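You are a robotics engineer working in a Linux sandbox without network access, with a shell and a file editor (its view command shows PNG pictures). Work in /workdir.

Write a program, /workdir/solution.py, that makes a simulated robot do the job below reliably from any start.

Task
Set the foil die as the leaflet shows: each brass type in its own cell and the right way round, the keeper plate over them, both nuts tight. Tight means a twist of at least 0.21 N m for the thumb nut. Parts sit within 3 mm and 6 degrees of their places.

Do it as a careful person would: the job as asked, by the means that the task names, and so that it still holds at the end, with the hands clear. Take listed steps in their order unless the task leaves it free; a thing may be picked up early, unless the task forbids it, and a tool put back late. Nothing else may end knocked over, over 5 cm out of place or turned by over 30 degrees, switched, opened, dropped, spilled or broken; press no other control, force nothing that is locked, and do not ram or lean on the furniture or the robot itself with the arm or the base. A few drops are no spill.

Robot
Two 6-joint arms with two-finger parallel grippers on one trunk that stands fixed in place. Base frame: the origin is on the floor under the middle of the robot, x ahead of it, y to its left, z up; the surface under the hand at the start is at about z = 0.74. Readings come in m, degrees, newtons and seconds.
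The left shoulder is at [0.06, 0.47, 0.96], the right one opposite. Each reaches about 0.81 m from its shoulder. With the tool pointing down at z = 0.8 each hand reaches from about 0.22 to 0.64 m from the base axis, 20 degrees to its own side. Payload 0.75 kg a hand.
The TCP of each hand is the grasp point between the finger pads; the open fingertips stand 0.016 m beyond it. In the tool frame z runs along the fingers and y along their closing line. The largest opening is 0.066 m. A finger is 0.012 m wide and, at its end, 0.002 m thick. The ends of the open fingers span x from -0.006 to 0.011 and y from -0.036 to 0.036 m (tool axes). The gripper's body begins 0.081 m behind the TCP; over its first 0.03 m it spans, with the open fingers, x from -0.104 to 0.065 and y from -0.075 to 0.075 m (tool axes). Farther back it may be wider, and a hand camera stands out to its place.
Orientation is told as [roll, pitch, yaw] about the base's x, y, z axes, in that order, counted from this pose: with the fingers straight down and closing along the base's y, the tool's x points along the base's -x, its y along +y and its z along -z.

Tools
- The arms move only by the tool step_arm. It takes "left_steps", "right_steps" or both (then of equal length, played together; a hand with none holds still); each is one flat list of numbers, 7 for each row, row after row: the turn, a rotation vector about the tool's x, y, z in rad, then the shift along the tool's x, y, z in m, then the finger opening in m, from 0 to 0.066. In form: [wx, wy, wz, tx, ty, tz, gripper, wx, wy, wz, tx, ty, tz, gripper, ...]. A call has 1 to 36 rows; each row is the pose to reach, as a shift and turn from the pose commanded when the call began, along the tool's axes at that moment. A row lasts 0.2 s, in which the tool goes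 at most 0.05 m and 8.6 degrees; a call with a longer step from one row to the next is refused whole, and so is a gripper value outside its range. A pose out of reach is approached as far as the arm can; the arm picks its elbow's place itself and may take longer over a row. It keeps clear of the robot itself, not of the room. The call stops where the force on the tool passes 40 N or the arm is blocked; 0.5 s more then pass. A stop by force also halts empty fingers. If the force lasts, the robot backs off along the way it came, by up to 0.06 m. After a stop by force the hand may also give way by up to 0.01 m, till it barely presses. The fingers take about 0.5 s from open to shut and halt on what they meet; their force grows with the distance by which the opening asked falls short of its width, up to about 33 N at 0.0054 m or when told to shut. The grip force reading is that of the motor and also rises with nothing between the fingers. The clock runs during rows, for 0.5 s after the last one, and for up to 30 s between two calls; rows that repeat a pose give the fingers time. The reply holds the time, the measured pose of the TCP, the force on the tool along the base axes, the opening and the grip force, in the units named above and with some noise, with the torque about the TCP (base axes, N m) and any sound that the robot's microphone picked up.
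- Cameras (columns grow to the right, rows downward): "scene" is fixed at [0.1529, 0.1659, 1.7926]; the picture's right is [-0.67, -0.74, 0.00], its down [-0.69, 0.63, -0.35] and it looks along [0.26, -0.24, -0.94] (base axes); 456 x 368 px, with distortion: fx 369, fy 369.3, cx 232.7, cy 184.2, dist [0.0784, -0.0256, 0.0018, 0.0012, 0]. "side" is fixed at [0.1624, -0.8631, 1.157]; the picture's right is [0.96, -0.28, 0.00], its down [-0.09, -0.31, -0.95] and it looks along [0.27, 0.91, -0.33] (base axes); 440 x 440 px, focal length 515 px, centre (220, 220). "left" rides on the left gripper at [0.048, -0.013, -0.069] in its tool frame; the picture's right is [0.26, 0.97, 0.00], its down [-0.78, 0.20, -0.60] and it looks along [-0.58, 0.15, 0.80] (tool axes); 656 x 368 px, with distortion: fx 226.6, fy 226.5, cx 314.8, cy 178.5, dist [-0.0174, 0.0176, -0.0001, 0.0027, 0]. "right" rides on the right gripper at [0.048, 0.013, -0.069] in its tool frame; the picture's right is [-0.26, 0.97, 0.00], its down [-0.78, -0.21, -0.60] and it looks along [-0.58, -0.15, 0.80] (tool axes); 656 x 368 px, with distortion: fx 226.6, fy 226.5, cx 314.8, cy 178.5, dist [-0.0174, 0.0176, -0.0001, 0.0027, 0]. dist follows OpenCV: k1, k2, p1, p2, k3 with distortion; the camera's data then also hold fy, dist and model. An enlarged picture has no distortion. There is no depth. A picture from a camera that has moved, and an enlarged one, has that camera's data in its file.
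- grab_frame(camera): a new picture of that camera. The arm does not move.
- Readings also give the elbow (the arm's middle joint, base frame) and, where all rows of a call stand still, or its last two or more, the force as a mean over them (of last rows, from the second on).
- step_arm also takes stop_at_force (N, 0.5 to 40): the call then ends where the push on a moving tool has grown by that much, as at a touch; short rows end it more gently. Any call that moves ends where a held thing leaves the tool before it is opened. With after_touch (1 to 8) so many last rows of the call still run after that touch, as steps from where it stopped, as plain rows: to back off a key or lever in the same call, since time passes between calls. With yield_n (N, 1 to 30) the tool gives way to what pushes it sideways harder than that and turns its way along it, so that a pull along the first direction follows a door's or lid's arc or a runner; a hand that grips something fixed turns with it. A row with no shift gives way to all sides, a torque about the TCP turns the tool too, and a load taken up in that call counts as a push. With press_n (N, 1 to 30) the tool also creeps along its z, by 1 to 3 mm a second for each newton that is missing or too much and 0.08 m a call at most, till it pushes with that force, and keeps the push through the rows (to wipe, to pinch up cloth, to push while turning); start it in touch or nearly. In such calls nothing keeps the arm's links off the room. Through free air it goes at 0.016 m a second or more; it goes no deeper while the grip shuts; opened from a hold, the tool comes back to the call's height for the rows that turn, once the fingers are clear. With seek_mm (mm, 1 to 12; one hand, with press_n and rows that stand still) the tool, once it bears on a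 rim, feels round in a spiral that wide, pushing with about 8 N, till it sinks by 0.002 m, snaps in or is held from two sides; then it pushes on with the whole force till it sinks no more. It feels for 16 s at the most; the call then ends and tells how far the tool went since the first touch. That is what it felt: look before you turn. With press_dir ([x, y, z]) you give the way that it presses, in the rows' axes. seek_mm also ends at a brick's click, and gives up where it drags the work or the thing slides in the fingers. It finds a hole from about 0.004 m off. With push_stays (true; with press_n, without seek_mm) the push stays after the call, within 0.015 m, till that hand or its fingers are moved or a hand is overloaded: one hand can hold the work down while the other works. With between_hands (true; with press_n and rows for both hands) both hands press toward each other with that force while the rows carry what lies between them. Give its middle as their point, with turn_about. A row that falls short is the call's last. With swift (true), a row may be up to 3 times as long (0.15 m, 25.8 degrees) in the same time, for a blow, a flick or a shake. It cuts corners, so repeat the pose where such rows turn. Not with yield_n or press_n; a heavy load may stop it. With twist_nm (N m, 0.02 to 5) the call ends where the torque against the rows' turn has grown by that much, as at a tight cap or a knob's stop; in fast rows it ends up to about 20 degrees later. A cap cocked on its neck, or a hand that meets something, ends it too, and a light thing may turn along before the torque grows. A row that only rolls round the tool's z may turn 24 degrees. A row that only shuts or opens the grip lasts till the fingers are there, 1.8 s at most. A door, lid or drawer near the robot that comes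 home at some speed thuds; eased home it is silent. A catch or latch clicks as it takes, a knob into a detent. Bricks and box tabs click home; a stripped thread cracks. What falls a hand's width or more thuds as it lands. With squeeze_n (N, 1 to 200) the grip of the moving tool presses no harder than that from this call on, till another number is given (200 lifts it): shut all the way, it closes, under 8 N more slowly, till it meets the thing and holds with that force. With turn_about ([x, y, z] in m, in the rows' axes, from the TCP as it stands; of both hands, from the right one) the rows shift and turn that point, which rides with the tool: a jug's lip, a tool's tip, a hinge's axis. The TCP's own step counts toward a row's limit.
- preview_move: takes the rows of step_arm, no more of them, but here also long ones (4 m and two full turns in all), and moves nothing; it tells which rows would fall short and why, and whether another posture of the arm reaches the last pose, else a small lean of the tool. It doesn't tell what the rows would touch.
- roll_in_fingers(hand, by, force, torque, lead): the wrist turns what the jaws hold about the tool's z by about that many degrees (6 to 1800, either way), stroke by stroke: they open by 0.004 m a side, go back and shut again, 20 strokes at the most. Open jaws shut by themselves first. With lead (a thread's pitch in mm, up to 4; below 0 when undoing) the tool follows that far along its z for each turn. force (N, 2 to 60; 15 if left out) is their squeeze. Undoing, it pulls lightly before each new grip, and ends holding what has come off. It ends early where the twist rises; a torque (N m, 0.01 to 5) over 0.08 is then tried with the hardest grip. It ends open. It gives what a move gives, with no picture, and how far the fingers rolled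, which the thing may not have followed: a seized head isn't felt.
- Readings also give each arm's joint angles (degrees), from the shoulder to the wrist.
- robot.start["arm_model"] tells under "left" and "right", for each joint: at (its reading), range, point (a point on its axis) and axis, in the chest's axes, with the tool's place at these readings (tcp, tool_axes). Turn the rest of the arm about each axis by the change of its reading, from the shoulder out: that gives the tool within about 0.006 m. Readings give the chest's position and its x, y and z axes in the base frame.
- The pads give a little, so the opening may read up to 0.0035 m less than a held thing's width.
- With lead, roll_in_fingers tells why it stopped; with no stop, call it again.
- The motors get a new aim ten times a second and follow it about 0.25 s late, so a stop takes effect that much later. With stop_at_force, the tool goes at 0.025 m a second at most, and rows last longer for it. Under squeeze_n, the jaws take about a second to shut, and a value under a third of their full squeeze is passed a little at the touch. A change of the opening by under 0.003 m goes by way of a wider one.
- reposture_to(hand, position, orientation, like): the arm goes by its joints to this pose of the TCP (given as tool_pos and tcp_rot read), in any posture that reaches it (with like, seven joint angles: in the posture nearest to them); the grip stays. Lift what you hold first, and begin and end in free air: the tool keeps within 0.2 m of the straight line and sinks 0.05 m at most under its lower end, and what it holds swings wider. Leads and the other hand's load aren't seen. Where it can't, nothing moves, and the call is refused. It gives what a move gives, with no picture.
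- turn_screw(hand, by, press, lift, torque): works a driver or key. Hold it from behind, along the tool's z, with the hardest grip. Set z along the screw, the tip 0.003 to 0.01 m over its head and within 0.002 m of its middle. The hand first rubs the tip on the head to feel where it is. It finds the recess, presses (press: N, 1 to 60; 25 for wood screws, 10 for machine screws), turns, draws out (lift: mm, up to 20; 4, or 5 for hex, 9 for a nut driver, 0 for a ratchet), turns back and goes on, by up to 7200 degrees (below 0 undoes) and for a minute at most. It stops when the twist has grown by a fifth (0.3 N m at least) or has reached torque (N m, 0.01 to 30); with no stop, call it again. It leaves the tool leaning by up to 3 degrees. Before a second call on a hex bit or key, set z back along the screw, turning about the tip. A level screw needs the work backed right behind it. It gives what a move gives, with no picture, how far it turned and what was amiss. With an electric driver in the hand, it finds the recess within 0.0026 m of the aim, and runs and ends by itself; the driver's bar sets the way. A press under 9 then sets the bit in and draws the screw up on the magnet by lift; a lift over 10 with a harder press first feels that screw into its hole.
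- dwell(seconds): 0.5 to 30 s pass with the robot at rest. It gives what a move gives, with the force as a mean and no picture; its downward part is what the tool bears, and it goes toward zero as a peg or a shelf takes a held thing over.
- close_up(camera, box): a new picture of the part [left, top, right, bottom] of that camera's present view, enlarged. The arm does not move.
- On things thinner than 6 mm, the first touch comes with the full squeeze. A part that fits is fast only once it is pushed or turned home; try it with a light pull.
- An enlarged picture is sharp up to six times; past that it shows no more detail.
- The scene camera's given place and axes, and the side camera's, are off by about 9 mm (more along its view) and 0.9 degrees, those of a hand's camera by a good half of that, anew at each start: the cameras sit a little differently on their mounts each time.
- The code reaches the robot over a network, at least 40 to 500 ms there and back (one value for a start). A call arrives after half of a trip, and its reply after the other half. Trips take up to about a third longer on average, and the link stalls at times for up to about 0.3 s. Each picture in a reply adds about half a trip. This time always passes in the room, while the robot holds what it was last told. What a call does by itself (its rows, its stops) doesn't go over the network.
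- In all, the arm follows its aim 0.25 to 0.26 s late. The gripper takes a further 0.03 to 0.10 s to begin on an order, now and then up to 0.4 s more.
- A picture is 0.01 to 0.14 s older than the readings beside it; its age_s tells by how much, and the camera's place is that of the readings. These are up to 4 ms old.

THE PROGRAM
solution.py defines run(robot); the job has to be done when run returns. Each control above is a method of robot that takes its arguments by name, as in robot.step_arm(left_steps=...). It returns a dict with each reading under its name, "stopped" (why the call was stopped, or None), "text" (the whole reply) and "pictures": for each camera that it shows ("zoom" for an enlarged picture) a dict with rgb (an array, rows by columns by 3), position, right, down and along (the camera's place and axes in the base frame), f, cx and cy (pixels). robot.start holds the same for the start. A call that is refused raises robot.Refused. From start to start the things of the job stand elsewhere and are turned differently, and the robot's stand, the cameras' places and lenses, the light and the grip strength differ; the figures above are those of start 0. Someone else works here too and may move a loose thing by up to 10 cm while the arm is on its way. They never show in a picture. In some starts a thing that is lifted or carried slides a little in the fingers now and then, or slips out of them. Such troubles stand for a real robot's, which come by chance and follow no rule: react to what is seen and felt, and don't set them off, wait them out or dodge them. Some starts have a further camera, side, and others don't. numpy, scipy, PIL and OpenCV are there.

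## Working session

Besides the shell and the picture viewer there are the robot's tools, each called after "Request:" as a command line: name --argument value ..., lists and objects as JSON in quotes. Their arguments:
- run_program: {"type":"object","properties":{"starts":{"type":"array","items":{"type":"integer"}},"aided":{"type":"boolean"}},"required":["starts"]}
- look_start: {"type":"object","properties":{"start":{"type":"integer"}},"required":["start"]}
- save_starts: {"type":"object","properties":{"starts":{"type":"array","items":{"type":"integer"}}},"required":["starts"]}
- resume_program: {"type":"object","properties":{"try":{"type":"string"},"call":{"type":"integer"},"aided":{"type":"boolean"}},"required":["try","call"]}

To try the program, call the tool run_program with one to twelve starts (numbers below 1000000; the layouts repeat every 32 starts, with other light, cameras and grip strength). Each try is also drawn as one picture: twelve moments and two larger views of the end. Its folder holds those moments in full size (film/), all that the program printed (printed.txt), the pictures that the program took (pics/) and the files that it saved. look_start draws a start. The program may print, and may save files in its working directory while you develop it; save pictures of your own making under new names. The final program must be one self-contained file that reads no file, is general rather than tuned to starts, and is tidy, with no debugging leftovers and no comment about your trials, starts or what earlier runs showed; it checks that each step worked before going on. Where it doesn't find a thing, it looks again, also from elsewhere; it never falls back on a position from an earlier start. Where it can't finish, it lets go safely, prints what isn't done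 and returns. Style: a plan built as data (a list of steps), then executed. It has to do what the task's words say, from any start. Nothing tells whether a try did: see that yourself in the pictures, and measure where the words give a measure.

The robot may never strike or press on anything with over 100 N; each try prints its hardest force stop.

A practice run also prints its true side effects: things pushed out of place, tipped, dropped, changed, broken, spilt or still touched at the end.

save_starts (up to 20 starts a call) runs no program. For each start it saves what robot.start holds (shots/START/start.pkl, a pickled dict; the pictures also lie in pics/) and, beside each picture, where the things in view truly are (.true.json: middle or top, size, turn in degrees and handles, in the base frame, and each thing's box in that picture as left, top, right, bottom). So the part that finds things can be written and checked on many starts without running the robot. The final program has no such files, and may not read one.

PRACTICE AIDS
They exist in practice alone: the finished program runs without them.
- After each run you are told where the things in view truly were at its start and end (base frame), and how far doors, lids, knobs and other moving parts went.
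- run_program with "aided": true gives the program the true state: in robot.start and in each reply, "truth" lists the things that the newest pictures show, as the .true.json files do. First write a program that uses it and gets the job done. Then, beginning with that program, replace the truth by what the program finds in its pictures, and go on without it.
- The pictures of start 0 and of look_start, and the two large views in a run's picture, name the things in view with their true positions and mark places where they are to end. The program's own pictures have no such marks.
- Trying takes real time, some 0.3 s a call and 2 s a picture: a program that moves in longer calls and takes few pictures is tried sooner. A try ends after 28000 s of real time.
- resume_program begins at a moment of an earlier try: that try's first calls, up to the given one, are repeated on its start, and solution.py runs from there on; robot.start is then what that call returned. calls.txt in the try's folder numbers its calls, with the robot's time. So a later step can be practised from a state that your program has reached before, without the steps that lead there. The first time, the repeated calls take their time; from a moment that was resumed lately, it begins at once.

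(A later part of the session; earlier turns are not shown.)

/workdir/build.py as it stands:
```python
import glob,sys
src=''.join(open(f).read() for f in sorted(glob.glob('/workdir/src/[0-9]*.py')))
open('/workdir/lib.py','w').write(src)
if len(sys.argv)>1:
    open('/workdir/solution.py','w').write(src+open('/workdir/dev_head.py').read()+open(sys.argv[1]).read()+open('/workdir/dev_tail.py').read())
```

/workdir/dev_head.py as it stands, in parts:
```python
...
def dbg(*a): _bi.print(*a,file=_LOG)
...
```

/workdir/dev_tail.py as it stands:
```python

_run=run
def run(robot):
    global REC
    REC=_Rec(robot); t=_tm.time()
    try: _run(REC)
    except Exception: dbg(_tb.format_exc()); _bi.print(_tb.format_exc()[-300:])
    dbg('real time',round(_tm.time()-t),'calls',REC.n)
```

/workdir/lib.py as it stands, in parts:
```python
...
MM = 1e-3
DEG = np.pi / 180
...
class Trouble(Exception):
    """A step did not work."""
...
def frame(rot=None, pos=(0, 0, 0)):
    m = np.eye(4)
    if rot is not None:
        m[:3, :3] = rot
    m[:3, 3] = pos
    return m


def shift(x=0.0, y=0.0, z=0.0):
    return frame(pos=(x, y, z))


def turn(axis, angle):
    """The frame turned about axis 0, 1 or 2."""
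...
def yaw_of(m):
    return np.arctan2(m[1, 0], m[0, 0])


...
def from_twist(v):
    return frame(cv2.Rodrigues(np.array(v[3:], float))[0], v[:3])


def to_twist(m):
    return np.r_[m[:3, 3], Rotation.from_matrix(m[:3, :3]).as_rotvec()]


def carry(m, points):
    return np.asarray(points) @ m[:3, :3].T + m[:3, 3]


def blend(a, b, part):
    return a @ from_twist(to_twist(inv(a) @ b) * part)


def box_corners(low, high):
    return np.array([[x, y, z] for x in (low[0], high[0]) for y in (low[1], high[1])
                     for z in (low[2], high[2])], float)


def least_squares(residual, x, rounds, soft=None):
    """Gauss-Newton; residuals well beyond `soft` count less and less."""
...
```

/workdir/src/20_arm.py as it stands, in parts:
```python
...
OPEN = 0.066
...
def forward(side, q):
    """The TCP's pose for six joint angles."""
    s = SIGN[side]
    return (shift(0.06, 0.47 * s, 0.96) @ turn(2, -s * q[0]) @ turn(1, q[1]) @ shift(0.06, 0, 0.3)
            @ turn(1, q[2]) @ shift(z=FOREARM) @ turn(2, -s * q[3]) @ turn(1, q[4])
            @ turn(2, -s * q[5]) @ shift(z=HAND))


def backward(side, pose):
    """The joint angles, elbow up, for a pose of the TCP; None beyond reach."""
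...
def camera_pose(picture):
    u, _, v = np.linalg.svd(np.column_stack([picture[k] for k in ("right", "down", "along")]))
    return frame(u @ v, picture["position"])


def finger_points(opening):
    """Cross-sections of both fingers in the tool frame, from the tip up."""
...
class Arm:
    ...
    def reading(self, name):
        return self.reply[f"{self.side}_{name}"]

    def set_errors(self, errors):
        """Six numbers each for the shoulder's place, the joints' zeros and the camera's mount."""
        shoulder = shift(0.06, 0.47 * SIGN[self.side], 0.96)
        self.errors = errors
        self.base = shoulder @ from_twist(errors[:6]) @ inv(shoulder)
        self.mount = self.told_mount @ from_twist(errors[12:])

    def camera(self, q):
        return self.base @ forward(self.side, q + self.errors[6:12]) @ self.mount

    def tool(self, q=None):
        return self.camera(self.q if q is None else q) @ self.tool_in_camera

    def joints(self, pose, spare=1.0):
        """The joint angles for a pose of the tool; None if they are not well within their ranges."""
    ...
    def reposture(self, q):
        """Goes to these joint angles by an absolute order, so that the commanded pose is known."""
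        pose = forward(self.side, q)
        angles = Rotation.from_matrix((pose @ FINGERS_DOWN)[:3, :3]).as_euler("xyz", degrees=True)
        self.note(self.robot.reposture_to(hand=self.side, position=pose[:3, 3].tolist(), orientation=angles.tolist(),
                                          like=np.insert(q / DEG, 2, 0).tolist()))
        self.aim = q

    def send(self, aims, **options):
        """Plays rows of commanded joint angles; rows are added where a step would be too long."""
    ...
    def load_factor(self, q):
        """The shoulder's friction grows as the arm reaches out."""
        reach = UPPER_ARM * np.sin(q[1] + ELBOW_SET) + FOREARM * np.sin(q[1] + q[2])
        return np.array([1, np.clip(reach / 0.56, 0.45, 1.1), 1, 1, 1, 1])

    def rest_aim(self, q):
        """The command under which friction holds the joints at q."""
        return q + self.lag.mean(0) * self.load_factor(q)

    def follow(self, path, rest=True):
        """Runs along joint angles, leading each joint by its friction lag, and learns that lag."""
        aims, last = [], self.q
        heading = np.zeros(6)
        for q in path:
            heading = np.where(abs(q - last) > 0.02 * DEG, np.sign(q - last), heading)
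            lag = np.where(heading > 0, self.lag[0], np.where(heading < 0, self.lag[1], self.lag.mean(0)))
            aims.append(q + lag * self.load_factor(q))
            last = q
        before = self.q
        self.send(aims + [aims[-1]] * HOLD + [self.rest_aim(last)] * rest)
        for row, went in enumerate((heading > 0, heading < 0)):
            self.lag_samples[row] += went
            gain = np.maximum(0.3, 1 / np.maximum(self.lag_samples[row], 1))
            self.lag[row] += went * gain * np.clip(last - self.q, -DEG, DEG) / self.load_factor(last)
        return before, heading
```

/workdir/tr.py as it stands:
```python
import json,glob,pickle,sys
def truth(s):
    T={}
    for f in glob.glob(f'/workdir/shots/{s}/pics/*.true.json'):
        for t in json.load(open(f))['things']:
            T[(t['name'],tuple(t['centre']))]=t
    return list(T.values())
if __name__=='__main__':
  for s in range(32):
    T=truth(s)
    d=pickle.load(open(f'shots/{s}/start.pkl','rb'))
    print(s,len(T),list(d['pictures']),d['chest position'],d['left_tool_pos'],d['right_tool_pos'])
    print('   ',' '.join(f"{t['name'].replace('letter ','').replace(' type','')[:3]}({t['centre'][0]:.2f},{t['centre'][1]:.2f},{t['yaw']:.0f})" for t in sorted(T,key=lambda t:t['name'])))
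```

```bash
cd /workdir; python3 - <<'E'
s=open('src/20_arm.py').read()
a=s.index("    def follow(")
s=s[:a]+'''    def follow(self, path, hold=4, free=True):
        """Runs along joint angles, leading each joint by its friction lag, which moves in free air teach."""
        aims, last = [], self.q
        heading = np.zeros(6)
        for q in path:
            heading = np.where(abs(q - last) > 0.02 * DEG, np.sign(q - last), heading)
            lag = np.where(heading > 0, self.lag[0], np.where(heading < 0, self.lag[1], self.lag.mean(0)))
            aims.append(q + lag * self.load_factor(q))
            last = q
        far = abs(last - self.q) > 0.15 * DEG
        self.send(aims + [aims[-1]] * hold + [self.rest_aim(last)] * free)
        if self.reply["stopped"]:
            self.reposture(self.rest_aim(self.q))
            raise Trouble(f"the {self.side} arm was stopped")
        if free and hold:
            for row, went in enumerate((far & (heading > 0), far & (heading < 0))):
                self.lag_samples[row] += went
                gain = np.maximum(0.25, 1.5 / (self.lag_samples[row] + 0.5))
                self.lag[row] += went * gain * np.clip(last - self.q, -DEG, DEG) / self.load_factor(last)

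    def swing(self, q, hold=2):
        """Goes to joint angles, easing in and out."""
        travel = norm(forward(self.side, q)[:3, 3] - forward(self.side, self.q)[:3, 3])
        count = int(max(travel / 0.026, abs(q - self.q).sum() / (10 * DEG), abs(q - self.q).max() / (5.5 * DEG))) + 2
        part = np.linspace(0, 1, count + 1)[1:]
        part -= 0.08 * np.sin(2 * np.pi * part)
        self.follow(self.q + np.outer(part, q - self.q), hold)

    def line(self, poses, step=0.004, start=None):
        """Joint angles along straight lines through these poses."""
        path, last = [], self.tool() if start is None else start
        for pose in poses:
            move = to_twist(inv(last) @ pose)
            count = int(max(norm(move[:3]) / step, norm(move[3:]) / (step * 8))) + 1
            path += [self.joints(blend(last, pose, k / count), spare=0) for k in range(1, count + 1)]
            last = pose
        if any(q is None for q in path):
            raise Trouble(f"beyond the {self.side} arm's reach")
        return path

    def glide(self, *poses, step=0.004, hold=4, free=True):
        self.follow(self.line(poses, step), hold, free)

    def set_opening(self, opening, **options):
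        rows = 2 + int(abs(opening - self.opening) / 0.02)
        self.opening = opening
        self.send([self.aim] * rows, **options)

    def look(self, points=None, margin=0.0):
        """A picture from the hand's camera, enlarged round these points."""
        start = self.robot.start["pictures"][self.side]
        box = View(start, self.camera(self.q)).box_round(points, margin)
        picture = self.robot.close_up(camera=self.side, box=box)["pictures"]["zoom"]
        q = backward(self.side, self.told_offset @ camera_pose(picture) @ inv(self.told_mount))
        self.q = self.q if q is None else q
        view = View(picture, self.camera(self.q))
        for finger in finger_points(self.reading("opening")):
            for k in range(len(finger) - 1):
                view.hide(carry(self.tool(), finger[k:k + 2].reshape(-1, 3)))
        return view


'''
open('src/20_arm.py','w').write(s)
E
cat > src/30_view.py <<'E'
# ---------------------------------------------------------------- pictures

class View:
    """A picture without distortion, and its camera's pose."""

    def __init__(self, picture, pose):
        self.rgb, self.pose = picture["rgb"], pose
        self.f, self.centre = picture["f"], np.array([picture["cx"], picture["cy"]])
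        self.size = np.array(self.rgb.shape[1::-1])
        self.hidden = np.zeros(self.rgb.shape[:2], np.uint8)
        self.channels = {}

    def pixels(self, points):
        p = carry(inv(self.pose), points)
        return self.f * p[..., :2] / np.maximum(p[..., 2:], 0.002) + self.centre

    def on_level(self, pixels, z):
        """Where these pixels' rays meet the height z."""
        flat_rays = (np.asarray(pixels, float) - self.centre) / self.f
        rays = np.concatenate([flat_rays, np.ones_like(flat_rays[..., :1])], -1) @ self.pose[:3, :3].T
        return self.pose[:3, 3] + rays * (z - self.pose[2, 3]) / np.minimum(rays[..., 2:], -1e-3)

    def box_round(self, points, margin):
        if points is None:
            return [0, 0, *self.size.tolist()]
        points = np.reshape(points, (-1, 1, 3)) + box_corners([-margin] * 3, [margin] * 3)
        u = np.clip(self.pixels(points.reshape(-1, 3)), 0, self.size)
        half = self.size / 2 * np.clip((np.ptp(u, axis=0) / self.size).max(), 1 / 6, 1)
        middle = np.clip((u.min(0) + u.max(0)) / 2, half, self.size - half)
        return np.clip([middle - half, middle + half], 0, self.size).ravel().tolist()

    def hull(self, points, into):
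        u = np.clip(self.pixels(points), -5000, 5000)
        return cv2.fillConvexPoly(into, cv2.convexHull(np.round(u).astype(np.int32)), 1)

    def hide(self, points):
        """Marks what lies behind a convex body as unseen."""
        self.hull(points, self.hidden)

    def sees(self, pixels, hidden=None, rim=3):
        u = np.round(pixels).astype(int)
        inside = ((u >= rim) & (u < self.size - rim)).all(-1)
        u = np.clip(u, 0, self.size - 1)
        return inside & ((self.hidden if hidden is None else hidden)[u[..., 1], u[..., 0]] == 0)

    def channel(self, name):
        if name not in self.channels:
            weights = {"grey": (0.34, 0.33, 0.33), "red": (1, 0, 0), "blue": (0, 0, 1), "warm": (0.7, 0.5, -1.2)}[name]
            self.channels[name] = cv2.GaussianBlur((self.rgb @ np.float32(weights)), (0, 0), 0.8)
        return self.channels[name]

    def plan(self, image, pose, half, cell, border=0):
        """The image redrawn on the plane of `pose`; columns go along its x, rows along its y."""
        k = np.array([[self.f, 0, self.centre[0]], [0, self.f, self.centre[1]], [0, 0, 1]])
        count = 2 * np.round(np.array(half) / cell).astype(int) + 1
        grid = np.array([[cell, 0, -cell * (count[0] // 2)], [0, cell, -cell * (count[1] // 2)], [0, 0, 1]])
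        shrink = self.f * cell / max(norm(pose[:3, 3] - self.pose[:3, 3]), 0.01)
        if shrink > 2 and image.dtype != np.uint8:
            image = cv2.GaussianBlur(image, (0, 0), 0.35 * shrink)
        return cv2.warpPerspective(image, k @ (inv(self.pose) @ pose)[:3][:, [0, 1, 3]] @ grid, tuple(count.tolist()),
                                   flags=cv2.WARP_INVERSE_MAP | cv2.INTER_LINEAR, borderValue=border)


def edge(a, b, bright, step, trim=0.0):
    """Points along a line, each with the line's direction and the side on which the picture is brighter."""
    a, b = np.array(a, float), np.array(b, float)
    length = norm(b - a)
    count = max(1, int((length - 2 * trim) / step))
    along = trim + (np.arange(count) + 0.5) / count * (length - 2 * trim)
    return np.column_stack([a + np.outer(along, b - a) / length, np.tile(np.r_[(b - a) / length, bright], (count, 1))])


def outline(corners, z, sign, step, trim=0.0):
    """The edges of a level, anticlockwise polygon; sign 1 where it is brighter outside."""
    corners = np.array(corners, float)
    return np.vstack([edge([*a, z], [*b, z], sign * np.array([b[1] - a[1], a[0] - b[0], 0]) / norm(b - a), step, trim)
                      for a, b in zip(corners, np.roll(corners, -1, 0))])


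def rectangle(x, y, half_x, half_y):
    return np.array([[x - half_x, y - half_y], [x + half_x, y - half_y], [x + half_x, y + half_y],
                     [x - half_x, y + half_y]])


def ring(x, y, z, radius, sign, count=24):
    c, s = np.cos(np.arange(count) * 2 * np.pi / count), np.sin(np.arange(count) * 2 * np.pi / count)
    return np.column_stack([x + radius * c, y + radius * s, z + 0 * c, -s, c, 0 * c, sign * c, sign * s, 0 * c])


def find_edges(view, pose, edges, channel, reach, hidden=None):
    """Looks across each model edge for a step in the picture.

    Gives the model points for which one was found, its pixels and normals, and how many points were in sight.
    """
    u = view.pixels(carry(pose, edges[:, :3]))
    sight = view.sees(u, hidden)
    edges, u = edges[sight], u[sight]
    if not len(edges):
        return edges[:, :3], u, u, 0
    along, bright = (view.pixels(carry(pose, edges[:, :3] + edges[:, k:k + 3] * 1e-4)) - u for k in (3, 6))
    along /= norm(along, axis=1)[:, None] + 1e-12
    normal = along[:, ::-1] * (-1, 1)
    normal *= np.sign((normal * bright).sum(1))[:, None]
    offsets = np.arange(-reach - 1.5, reach + 1.51, 0.5)
    profile = 0
    for aside in (-1.5, 0, 1.5):
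        at = np.float32(u[:, None] + normal[:, None] * offsets[:, None] + along[:, None] * aside)
        profile += cv2.remap(view.channel(channel), at, None, cv2.INTER_LINEAR, borderMode=cv2.BORDER_REPLICATE) / 3
    slope, offsets = profile[:, 4:] - profile[:, :-4], offsets[2:-2]
    k = np.clip(np.argmax(slope * np.exp(-0.5 * (offsets / reach) ** 2), 1), 1, len(offsets) - 2)
    a, b, c = (slope[np.arange(len(k)), k + d] for d in (-1, 0, 1))
    offset = offsets[k] + 0.25 * np.clip((a - c) / np.minimum(a - 2 * b + c, -1e-6), -2, 2)
    good = (b > 5) & (b >= a) & (b >= c)
    return edges[good, :3], (u + normal * offset[:, None])[good], normal[good], len(edges)


class Fit:
    """A body's pose fitted to edges in pictures.

    `model(view, pose)` lists (edges, channel, hidden); `spread` is the doubt of the first guess in the body's
    axes, in m and rad; `reaches` are the search widths in pixels, round after round.
    """

    def __init__(self, views, guess, model, spread, reaches=(8, 5, 3, 2)):
        prior = np.diag(1 / np.square(spread))
        self.pose, self.count, self.share, self.weight = guess, 0, 0.0, prior
        for reach in reaches:
            found = [(view, *find_edges(view, self.pose, edges, channel, reach, hidden))
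                     for view in views for edges, channel, hidden in model(view, self.pose)]
            if sum(len(f[1]) for f in found) < 8:
                self.count, self.share = 0, 0.0
                return
            for _ in range(4):
                r, jac = (np.concatenate(part) for part in zip(*(self.linearise(*f[:4]) for f in found)))
                w = 1 / (1 + (r / (0.3 * reach)) ** 2) / max(0.4 * reach, 1.2) ** 2
                self.weight = jac.T @ (jac * w[:, None]) + prior
                pull = jac.T @ (w * r) + prior @ to_twist(inv(guess) @ self.pose)
                self.pose = self.pose @ from_twist(-np.linalg.solve(self.weight, pull))
            self.count = int((abs(r) < 1).sum())
            self.share = self.count / sum(f[4] for f in found)

    def linearise(self, view, points, pixels, normals):
        m = inv(view.pose) @ self.pose
        p = carry(m, points)
        ray = p[:, :2] / p[:, 2:]
        slope = np.column_stack([normals, -(normals * ray).sum(1)]) * view.f / p[:, 2:] @ m[:3, :3]
        return ((view.f * ray + view.centre - pixels) * normals).sum(1), np.hstack([slope, np.cross(points, slope)])


def spread(across, up, tilt, yaw):
    """A pose's doubt from mm and degrees."""
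    return np.array([across * MM, across * MM, up * MM, tilt * DEG, tilt * DEG, yaw * DEG])


def match_turned(view, image, pose, half, cell, template, yaws, scales=(1,), border=0):
    """Slides a template over a plane at several turns and scales; gives (score, pose) for each, best first."""
    results = []
    for yaw in yaws:
        for scale in scales:
            plane = pose @ turn(2, yaw)
            plane[:3, 3] += (pose[:3, 3] - view.pose[:3, 3]) * (1 / scale - 1)
            score = cv2.matchTemplate(view.plan(image, plane, half, cell, border), template, cv2.TM_CCOEFF_NORMED)
            _, best, _, at = cv2.minMaxLoc(score)
            results.append((best, plane @ shift(*(np.array(at) - np.array(score.shape[::-1]) // 2) * cell)))
    return sorted(results, key=lambda result: -result[0])


def drawing(half, cell, ground, shapes):
    """A template: polygons, each with its brightness, on a plain ground."""
    count = 2 * np.round(np.array(half) / cell).astype(int) + 1
    image = np.full(count[::-1] * 4, ground, np.float32)
    for corners, value in shapes:
        at = (np.array(corners) / cell + count / 2) * 4 - 0.5
        cv2.fillPoly(image, [np.round(at * 16).astype(np.int32)], value, shift=4)
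    return cv2.resize(image, tuple(count.tolist()), interpolation=cv2.INTER_AREA)


E
cat > src/40_die.py <<'E'
# ---------------------------------------------------------------- the die
# Its frame: the middle of its top face, x away from the robot, y to the left.

DIE_HALF, DIE_HEIGHT = (0.06, 0.14), 0.016
CELL_HALF, CELL_PITCH, CELL_DEPTH = (0.0156, 0.00864), 0.02012, 0.008
CELLS = ([(0.031, (3.5 - k) * CELL_PITCH) for k in range(8)] + [(-0.031, (2 - k) * CELL_PITCH) for k in range(5)])
DIE_CORNERS = box_corners((-DIE_HALF[0], -DIE_HALF[1], 0), (*DIE_HALF, 0))
DIE_RIM = outline(rectangle(0, 0, *DIE_HALF), 0, -1, 0.005)
CELL_RIMS = [outline(rectangle(*cell, *CELL_HALF), 0, 1, 0.003, 0.001) for cell in CELLS]


def die_template(cell):
    return drawing(np.add(DIE_HALF, 0.015), cell, 0,
                   [(rectangle(0, 0, *DIE_HALF), 1)] + [(rectangle(*c, *CELL_HALF), 0.3) for c in CELLS])


def die_model(filled=()):
    edges = np.vstack([DIE_RIM] + [rim for k, rim in enumerate(CELL_RIMS) if k not in filled])
    return lambda view, pose: [(edges, "grey", None)]


def search_die(view, guess, room, yaws, scales):
    """The empty die's best fit, from a rough guess."""
    cell = 0.002
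    starts = match_turned(view, view.channel("red"), guess, np.add(DIE_HALF, room), cell, die_template(cell),
                          yaws, scales, border=50)
    fits = [Fit([view], pose @ shift(y=aside), die_model(), spread(30, 30, 10, 10), (10, 7, 5, 3, 2))
            for _, pose in starts[:3] for aside in (0, -CELL_PITCH, CELL_PITCH)]
    return max(fits, key=lambda fit: fit.count)


def finger_model(opening):
    """The fingertips' outline as the hand's camera sees it, in the tool frame."""
    y = opening / 2
    one = np.vstack([edge((0.009, y + 0.0016, 0.016), (0.0132, y + 0.0098, -0.004), (0.3, 1, 0.3), 0.0015, 0.001),
                     edge((-0.001, y, 0.016), (-0.0073, y + 0.00174, -0.004), (-0.5, -1, 0), 0.0015, 0.001),
                     edge((-0.001, y, 0.016), (0.009, y, 0.016), (0, -1, 0.5), 0.0008, 0.001)])
    edges = np.vstack([one, one * np.tile((1, -1, 1), 3)])
    return lambda view, pose: [(edges, "blue", np.zeros_like(view.hidden))]


def calibrate_fingers(arm):
    """Finds where the fingertips truly are as seen from the hand's camera, against the mat."""
    view = arm.look(carry(arm.tool(), finger_points(OPEN)[:, :2].reshape(-1, 3)), 0.012)
    model = finger_model(arm.reading("opening"))
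    steps = (-0.006, 0, 0.006)
    fits = [Fit([view], view.pose @ shift(x, y, z) @ inv(arm.told_mount), model, spread(10, 10, 0.5, 0.5),
                (24, 14, 8, 4, 2)) for x in steps for y in steps for z in steps]
    best = max(fits, key=lambda fit: fit.count)
    dbg('fingers', arm.side, best.count, best.share, to_twist(inv(view.pose) @ best.pose @ arm.told_mount) * 1000)
    if best.share < 0.6:
        raise Trouble(f"the {arm.side} fingertips are not seen")
    arm.tool_in_camera = inv(view.pose) @ best.pose


def calibrate_joints(arm, die, sightings):
    """Fits the arm's errors to sightings of the die: pairs of joint angles and the die's pose in the camera."""
    doubt = np.r_[spread(15, 8, 0.7, 1.5), np.array([2, 1.5, 1.5, 3, 3, 3]) * DEG, spread(6, 6, 0.6, 0.6)]

    def residual(errors):
        arm.set_errors(errors)
        misses = [to_twist(inv(die) @ arm.camera(q) @ seen) / spread(0.5, 0.5, 0.2, 0.15) for q, seen in sightings]
        return np.r_[np.ravel(misses), errors / doubt]

    errors = least_squares(residual, arm.errors, 5, soft=3)
    return norm(residual(errors)[:-18].reshape(-1, 6), axis=1)


E
cat > t3.py <<'E'
import build
from lib import *
import pickle
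from tr import truth
np.set_printoptions(precision=3,suppress=True,linewidth=200)
def undist(p):
    K=np.array([[p['f'],0,p['cx']],[0,p.get('fy',p['f']),p['cy']],[0,0,1]]); K2=K.copy(); K2[1,1]=K[0,0]
    return dict(p,rgb=cv2.undistort(p['rgb'],K,p.get('dist',np.zeros(5)),None,K2))
out=[];DD={}
for s in range(32):
    d=pickle.load(open(f'shots/{s}/start.pkl','rb')); p=undist(d['pictures']['scene']); v=View(p,camera_pose(p))
    k=[t for t in truth(s) if 'keeper' in t['name']][0]
    r=match_turned(v,v.channel('red'),shift(.48,0,.756),(.2,.35),.003,die_template(.003),np.arange(-20,21,2)*DEG)[0]
    print(s,'%.2f'%r[0],r[1][:2,3],'%.0f'%(yaw_of(r[1])/DEG),'keeper',np.array(k['centre'][:2])-r[1][:2,3],k['yaw']+90,k['foot_top_z'],end=' | ' if s%2==0 else '\n')
    DD[s]=r[1]
    if s<12:
        im=v.plan(v.rgb,shift(.55,0,.74),(.4,.6),.003)[:,::-1].transpose(1,0,2)[:,::-1,::-1].copy(); out.append(im)
        for x in(.7,.8): cv2.line(im,(0,int((.95-x)/.003)),(400,int((.95-x)/.003)),(0,0,255))
pickle.dump(DD,open('dies.pkl','wb'))
cv2.imwrite('v/a.png',np.vstack([np.hstack(out[i:i+4]) for i in (0,4,8)]))
E
python3 t3.py
```

```text
0 0.62 [ 0.464 -0.041] -2 keeper [0.169 0.023] 5.0 [0.754, 0.768] | 1 0.72 [ 0.48  -0.051] 0 keeper [0.142 0.001] 0.0 [0.754, 0.768]
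2 0.86 [0.474 0.   ] 0 keeper [0.167 0.03 ] 6.0 [0.754, 0.768] | 3 0.61 [ 0.483 -0.042] 0 keeper [0.171 0.084] 0.0 [0.754, 0.768]
4 0.54 [ 0.481 -0.036] 2 keeper [0.142 0.009] -7.0 [0.754, 0.768] | 5 0.73 [ 0.501 -0.003] 0 keeper [ 0.143 -0.027] 9.0 [0.754, 0.768]
6 0.70 [ 0.471 -0.078] 0 keeper [0.177 0.018] -3.0 [0.754, 0.768] | 7 0.68 [ 0.471 -0.09 ] 0 keeper [0.171 0.   ] 1.0 [0.754, 0.768]
8 0.71 [0.48  0.006] 0 keeper [ 0.142 -0.006] 0.0 [0.754, 0.768] | 9 0.59 [ 0.49  -0.045] -2 keeper [0.13  0.002] 1.0 [0.754, 0.768]
10 0.47 [ 0.492 -0.054] 0 keeper [ 0.126 -0.029] -4.0 [0.754, 0.768] | 11 0.94 [ 0.471 -0.033] 0 keeper [ 0.164 -0.04 ] -2.0 [0.754, 0.768]
12 0.94 [ 0.477 -0.093] 0 keeper [ 0.178 -0.022] -2.0 [0.754, 0.768] | 13 0.93 [ 0.474 -0.093] 0 keeper [0.145 0.03 ] 6.0 [0.754, 0.768]
14 0.65 [ 0.492 -0.12 ] 0 keeper [0.135 0.021] 10.0 [0.754, 0.768] | 15 0.87 [ 0.495 -0.105] 0 keeper [0.123 0.01 ] 3.0 [0.754, 0.768]
16 0.41 [ 0.489 -0.024] 0 keeper [0.143 0.041] -4.0 [0.754, 0.768] | 17 0.51 [0.483 0.102] 0 keeper [ 0.148 -0.021] 0.0 [0.754, 0.768]
18 0.88 [ 0.486 -0.009] 2 keeper [ 0.164 -0.042] 2.0 [0.754, 0.768] | 19 0.59 [ 0.477 -0.111] 0 keeper [0.162 0.025] -8.0 [0.754, 0.768]
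20 0.89 [ 0.497 -0.016] -2 keeper [0.131 0.003] -5.0 [0.754, 0.768] | 21 0.73 [0.468 0.06 ] 0 keeper [0.176 0.009] 1.0 [0.754, 0.768]
22 0.91 [ 0.492 -0.018] 0 keeper [0.135 0.036] 6.0 [0.754, 0.768] | 23 0.78 [0.474 0.051] 0 keeper [ 0.159 -0.001] 0.0 [0.754, 0.768]
24 0.66 [0.477 0.   ] 0 keeper [0.149 0.036] 0.0 [0.754, 0.768] | 25 0.67 [ 0.471 -0.003] 0 keeper [0.147 0.015] 2.0 [0.754, 0.768]
26 0.58 [ 0.465 -0.102] 0 keeper [0.163 0.   ] -1.0 [0.754, 0.768] | 27 0.90 [ 0.465 -0.102] 0 keeper [0.156 0.033] 8.0 [0.754, 0.768]
28 0.71 [ 0.471 -0.033] 0 keeper [ 0.166 -0.003] 9.0 [0.754, 0.768] | 29 0.95 [ 0.498 -0.102] 0 keeper [0.12  0.004] -4.0 [0.754, 0.768]
30 0.51 [0.486 0.051] 0 keeper [ 0.156 -0.029] -7.0 [0.754, 0.768] | 31 0.61 [ 0.492 -0.126] 0 keeper [0.138 0.051] -6.0 [0.754, 0.768]
```

View /workdir/v/a.png

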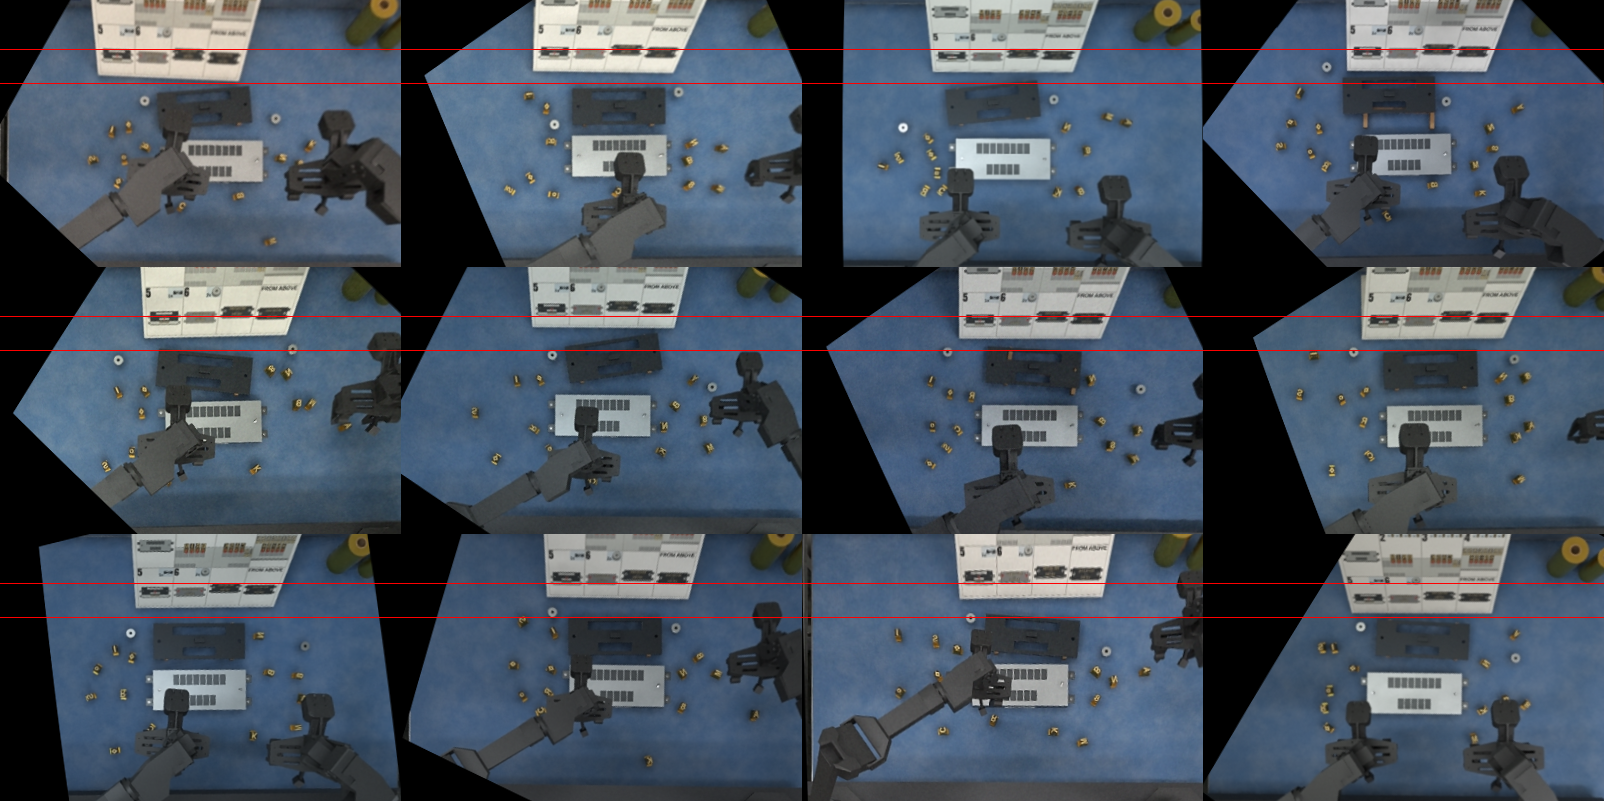

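```bash
cd /workdir; ls; wc -l src/*; cat src/10_geometry.py src/20_arm.py
```

```text
__pycache__
build.py
dev_head.py
dev_tail.py
diefit.pkl
dies.pkl
e1.py
exp.py
kin.py
lib.py
pics
runs
shots
solution.py
src
start0
t1.py
t2.py
t3.py
tr.py
v
vis.py
   86 src/10_geometry.py
  209 src/20_arm.py
  177 src/30_view.py
   68 src/40_die.py
  540 total
import cv2
import numpy as np
from numpy.linalg import inv, norm
from scipy.spatial.transform import Rotation

MM = 1e-3
DEG = np.pi / 180
UP = np.array([0.0, 0.0, 1.0])
TABLE = 0.74


class Trouble(Exception):
    """A step did not work."""


# ---------------------------------------------------------------- geometry

def frame(rot=None, pos=(0, 0, 0)):
    m = np.eye(4)
    if rot is not None:
        m[:3, :3] = rot
    m[:3, 3] = pos
    return m


def shift(x=0.0, y=0.0, z=0.0):
    return frame(pos=(x, y, z))


def turn(axis, angle):
    """The frame turned about axis 0, 1 or 2."""
    m = np.eye(4)
    i, j = (axis + 1) % 3, (axis + 2) % 3
    m[i, i] = m[j, j] = np.cos(angle)
    m[j, i] = np.sin(angle)
    m[i, j] = -m[j, i]
    return m


def flat(x, y, z, yaw=0.0):
    return shift(x, y, z) @ turn(2, yaw)


def yaw_of(m):
    return np.arctan2(m[1, 0], m[0, 0])


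def tilt_of(m):
    return np.arccos(np.clip(m[2, 2], -1, 1))


def wrap(angle):
    return (angle + np.pi) % (2 * np.pi) - np.pi


def from_twist(v):
    return frame(cv2.Rodrigues(np.array(v[3:], float))[0], v[:3])


def to_twist(m):
    return np.r_[m[:3, 3], Rotation.from_matrix(m[:3, :3]).as_rotvec()]


def carry(m, points):
    return np.asarray(points) @ m[:3, :3].T + m[:3, 3]


def blend(a, b, part):
    return a @ from_twist(to_twist(inv(a) @ b) * part)


def box_corners(low, high):
    return np.array([[x, y, z] for x in (low[0], high[0]) for y in (low[1], high[1])
                     for z in (low[2], high[2])], float)


def least_squares(residual, x, rounds, soft=None):
    """Gauss-Newton; residuals well beyond `soft` count less and less."""
    for k in range(rounds):
        r = residual(x)
        jac = np.column_stack([(residual(x + 1e-6 * e) - r) * 1e6 for e in np.eye(len(x))])
        w = 1 / (1 + (r / soft) ** 2) if soft and k > 1 else np.ones(len(r))
        x = x - np.linalg.solve(jac.T @ (jac * w[:, None]), jac.T @ (w * r))
    return x


# ---------------------------------------------------------------- the arms

FINGERS_DOWN = turn(1, np.pi)
UPPER_ARM, ELBOW_SET, FOREARM, HAND = np.hypot(0.3, 0.06), np.arctan2(0.06, 0.3), 0.3, 0.1997
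JOINT_LOW = np.array([-175, -104, 14, -175, 4, -175]) * DEG
JOINT_HIGH = np.array([175, 70, 178, 175, 126, 175]) * DEG
JOINT_SPARE = np.array([3, 1.5, 8, 60, 6, 3]) * DEG
OPEN = 0.066
TIP = shift(0.004, 0, 0.016)
SIGN = {"left": 1, "right": -1}


def forward(side, q):
    """The TCP's pose for six joint angles."""
    s = SIGN[side]
    return (shift(0.06, 0.47 * s, 0.96) @ turn(2, -s * q[0]) @ turn(1, q[1]) @ shift(0.06, 0, 0.3)
            @ turn(1, q[2]) @ shift(z=FOREARM) @ turn(2, -s * q[3]) @ turn(1, q[4])
            @ turn(2, -s * q[5]) @ shift(z=HAND))


def backward(side, pose):
    """The joint angles, elbow up, for a pose of the TCP; None beyond reach."""
    s = SIGN[side]
    w = pose[:3, 3] - pose[:3, 2] * HAND - (0.06, 0.47 * s, 0.96)
    c = (w @ w - UPPER_ARM ** 2 - FOREARM ** 2) / (2 * UPPER_ARM * FOREARM)
    if abs(c) > 1:
        return None
    bend = np.arccos(c)
    lean = np.arctan2(np.hypot(w[0], w[1]), w[2]) - np.arctan2(FOREARM * np.sin(bend), UPPER_ARM + FOREARM * c)
    swing = np.arctan2(w[1], w[0])
    r = turn(1, -lean - bend) @ turn(2, -swing) @ pose
    return np.array([-s * swing, lean - ELBOW_SET, bend + ELBOW_SET, -s * np.arctan2(r[1, 2], r[0, 2]),
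                     np.arccos(np.clip(r[2, 2], -1, 1)), -s * np.arctan2(r[2, 1], -r[2, 0])])


def camera_pose(picture):
    u, _, v = np.linalg.svd(np.column_stack([picture[k] for k in ("right", "down", "along")]))
    return frame(u @ v, picture["position"])


def finger_points(opening):
    """Cross-sections of both fingers in the tool frame, from the tip up."""
    sections = [(0.016, -0.001, 0.009, 0, 0.0016), (0.008, -0.0036, 0.0107, 0.0007, 0.005),
                (0, -0.0062, 0.0124, 0.0014, 0.0083), (-0.016, -0.0115, 0.0155, 0.0028, 0.015),
                (-0.033, -0.019, 0.019, 0.003, 0.022), (-0.05, -0.03, 0.027, 0.003, 0.026),
                (-0.065, -0.025, 0.025, 0.003, 0.026)]
    one = np.array([[[x, opening / 2 + y, z] for x in (x0, (x0 + x1) / 2, x1) for y in (y0, y1)]
                    for z, x0, x1, y0, y1 in sections])
    return np.array([one, one * (1, -1, 1)])


HAND_BODY = np.array([[x, y, -0.066] for x in (-0.03, 0.03) for y in np.linspace(-0.077, 0.077, 9)]
                     + [[x, y, z] for x, z in ((0.048, -0.064), (0.065, -0.078)) for y in (-0.026, 0, 0.026)]
                     + [[x, y, z] for x, z in ((-0.07, -0.1), (-0.105, -0.085), (-0.122, -0.115), (-0.08, -0.14))
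                        for y in (-0.03, 0, 0.03)])


class Arm:
    """One arm: its calibrated model, and moves that allow for the joints' friction.

    Joint angles are always those that the motors read; poses are true ones.
    """

    def __init__(self, robot, side):
        self.robot, self.side = robot, side
        self.reply = robot.start
        self.opening = OPEN
        seen = camera_pose(robot.start["pictures"][side])
        self.told_mount = frame((inv(self.read_pose()) @ seen)[:3, :3], (0.0478, -0.0127 * SIGN[side], -0.0691))
        self.told_offset = frame(pos=self.read_pose()[:3, 3] - (seen @ inv(self.told_mount))[:3, 3])
        self.errors = np.zeros(18)
        self.base, self.mount, self.tool_in_camera = np.eye(4), self.told_mount, inv(self.told_mount)
        self.q = self.aim = backward(side, self.read_pose())
        self.lag = np.array([[0.15, -0.3, 0.2, 0.15, 0.15, 0.2], [-0.15, -2.7, -0.6, -0.15, -0.3, -0.2]]) * DEG
        self.lag_samples = np.zeros((2, 6))

    def read_pose(self):
        rot = Rotation.from_euler("xyz", self.reply[self.side + "_tcp_rot"], degrees=True).as_matrix()
        return frame(rot, self.reply[self.side + "_tool_pos"]) @ FINGERS_DOWN

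    def reading(self, name):
        return self.reply[f"{self.side}_{name}"]

    def set_errors(self, errors):
        """Six numbers each for the shoulder's place, the joints' zeros and the camera's mount."""
        shoulder = shift(0.06, 0.47 * SIGN[self.side], 0.96)
        self.errors = errors
        self.base = shoulder @ from_twist(errors[:6]) @ inv(shoulder)
        self.mount = self.told_mount @ from_twist(errors[12:])

    def camera(self, q):
        return self.base @ forward(self.side, q + self.errors[6:12]) @ self.mount

    def tool(self, q=None):
        return self.camera(self.q if q is None else q) @ self.tool_in_camera

    def joints(self, pose, spare=1.0):
        """The joint angles for a pose of the tool; None if they are not well within their ranges."""
        q = backward(self.side, inv(self.base) @ pose @ inv(self.mount @ self.tool_in_camera))
        if q is None:
            return None
        q = q - self.errors[6:12]
        q[5] = wrap(q[5])
        inside = (q > JOINT_LOW + spare * JOINT_SPARE) & (q < JOINT_HIGH - spare * JOINT_SPARE)
        return q if inside.all() else None

    def note(self, reply):
        self.reply = reply
        q = backward(self.side, self.read_pose())
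        self.q = np.delete(self.reading("joint angles"), 2) * DEG if q is None else q

    def reposture(self, q):
        """Goes to these joint angles by an absolute order, so that the commanded pose is known."""
        pose = forward(self.side, q)
        angles = Rotation.from_matrix((pose @ FINGERS_DOWN)[:3, :3]).as_euler("xyz", degrees=True)
        self.note(self.robot.reposture_to(hand=self.side, position=pose[:3, 3].tolist(), orientation=angles.tolist(),
                                          like=np.insert(q / DEG, 2, 0).tolist()))
        self.aim = q

    def send(self, aims, **options):
        """Plays rows of commanded joint angles; rows are added where a step would be too long."""
        poses = [(self.aim, forward(self.side, self.aim))]
        for aim in np.clip(aims, JOINT_LOW + 0.1 * DEG, JOINT_HIGH - 0.1 * DEG):
            last, pose = poses[-1]
            step = to_twist(inv(pose) @ forward(self.side, aim))
            count = int(max(norm(step[:3]) / 0.042, norm(step[3:]) / (7.5 * DEG))) + 1
            for k in range(1, count + 1):
                between = last + (aim - last) * k / count
                poses.append((between, forward(self.side, between)))
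        for first in range(1, len(poses), 36):
            start, rows = inv(poses[first - 1][1]), []
            for self.aim, pose in poses[first:first + 36]:
                step = to_twist(start @ pose)
                rows += [*step[3:].tolist(), *step[:3].tolist(), float(self.opening)]
            self.note(self.robot.step_arm(**{self.side + "_steps": rows}, **options))
            if self.reply["stopped"]:
                return

    def load_factor(self, q):
        """The shoulder's friction grows as the arm reaches out."""
        reach = UPPER_ARM * np.sin(q[1] + ELBOW_SET) + FOREARM * np.sin(q[1] + q[2])
        return np.array([1, np.clip(reach / 0.56, 0.45, 1.1), 1, 1, 1, 1])

    def rest_aim(self, q):
        """The command under which friction holds the joints at q."""
        return q + self.lag.mean(0) * self.load_factor(q)

    def follow(self, path, hold=4, free=True):
        """Runs along joint angles, leading each joint by its friction lag, which moves in free air teach."""
        aims, last = [], self.q
        heading = np.zeros(6)
        for q in path:
            heading = np.where(abs(q - last) > 0.02 * DEG, np.sign(q - last), heading)
            lag = np.where(heading > 0, self.lag[0], np.where(heading < 0, self.lag[1], self.lag.mean(0)))
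            aims.append(q + lag * self.load_factor(q))
            last = q
        far = abs(last - self.q) > 0.15 * DEG
        self.send(aims + [aims[-1]] * hold + [self.rest_aim(last)] * free)
        if self.reply["stopped"]:
            self.reposture(self.rest_aim(self.q))
            raise Trouble(f"the {self.side} arm was stopped")
        if free and hold:
            for row, went in enumerate((far & (heading > 0), far & (heading < 0))):
                self.lag_samples[row] += went
                gain = np.maximum(0.25, 1.5 / (self.lag_samples[row] + 0.5))
                self.lag[row] += went * gain * np.clip(last - self.q, -DEG, DEG) / self.load_factor(last)

    def swing(self, q, hold=2):
        """Goes to joint angles, easing in and out."""
        travel = norm(forward(self.side, q)[:3, 3] - forward(self.side, self.q)[:3, 3])
        count = int(max(travel / 0.026, abs(q - self.q).sum() / (10 * DEG), abs(q - self.q).max() / (5.5 * DEG))) + 2
        part = np.linspace(0, 1, count + 1)[1:]
        part -= 0.08 * np.sin(2 * np.pi * part)
        self.follow(self.q + np.outer(part, q - self.q), hold)

    def line(self, poses, step=0.004, start=None):
        """Joint angles along straight lines through these poses."""
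        path, last = [], self.tool() if start is None else start
        for pose in poses:
            move = to_twist(inv(last) @ pose)
            count = int(max(norm(move[:3]) / step, norm(move[3:]) / (step * 8))) + 1
            path += [self.joints(blend(last, pose, k / count), spare=0) for k in range(1, count + 1)]
            last = pose
        if any(q is None for q in path):
            raise Trouble(f"beyond the {self.side} arm's reach")
        return path

    def glide(self, *poses, step=0.004, hold=4, free=True):
        self.follow(self.line(poses, step), hold, free)

    def set_opening(self, opening, **options):
        rows = 2 + int(abs(opening - self.opening) / 0.02)
        self.opening = opening
        self.send([self.aim] * rows, **options)

    def look(self, points=None, margin=0.0):
        """A picture from the hand's camera, enlarged round these points."""
        start = self.robot.start["pictures"][self.side]
        box = View(start, self.camera(self.q)).box_round(points, margin)
        picture = self.robot.close_up(camera=self.side, box=box)["pictures"]["zoom"]
        q = backward(self.side, self.told_offset @ camera_pose(picture) @ inv(self.told_mount))
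        self.q = self.q if q is None else q
        view = View(picture, self.camera(self.q))
        for finger in finger_points(self.reading("opening")):
            for k in range(len(finger) - 1):
                view.hide(carry(self.tool(), finger[k:k + 2].reshape(-1, 3)))
        return view
```

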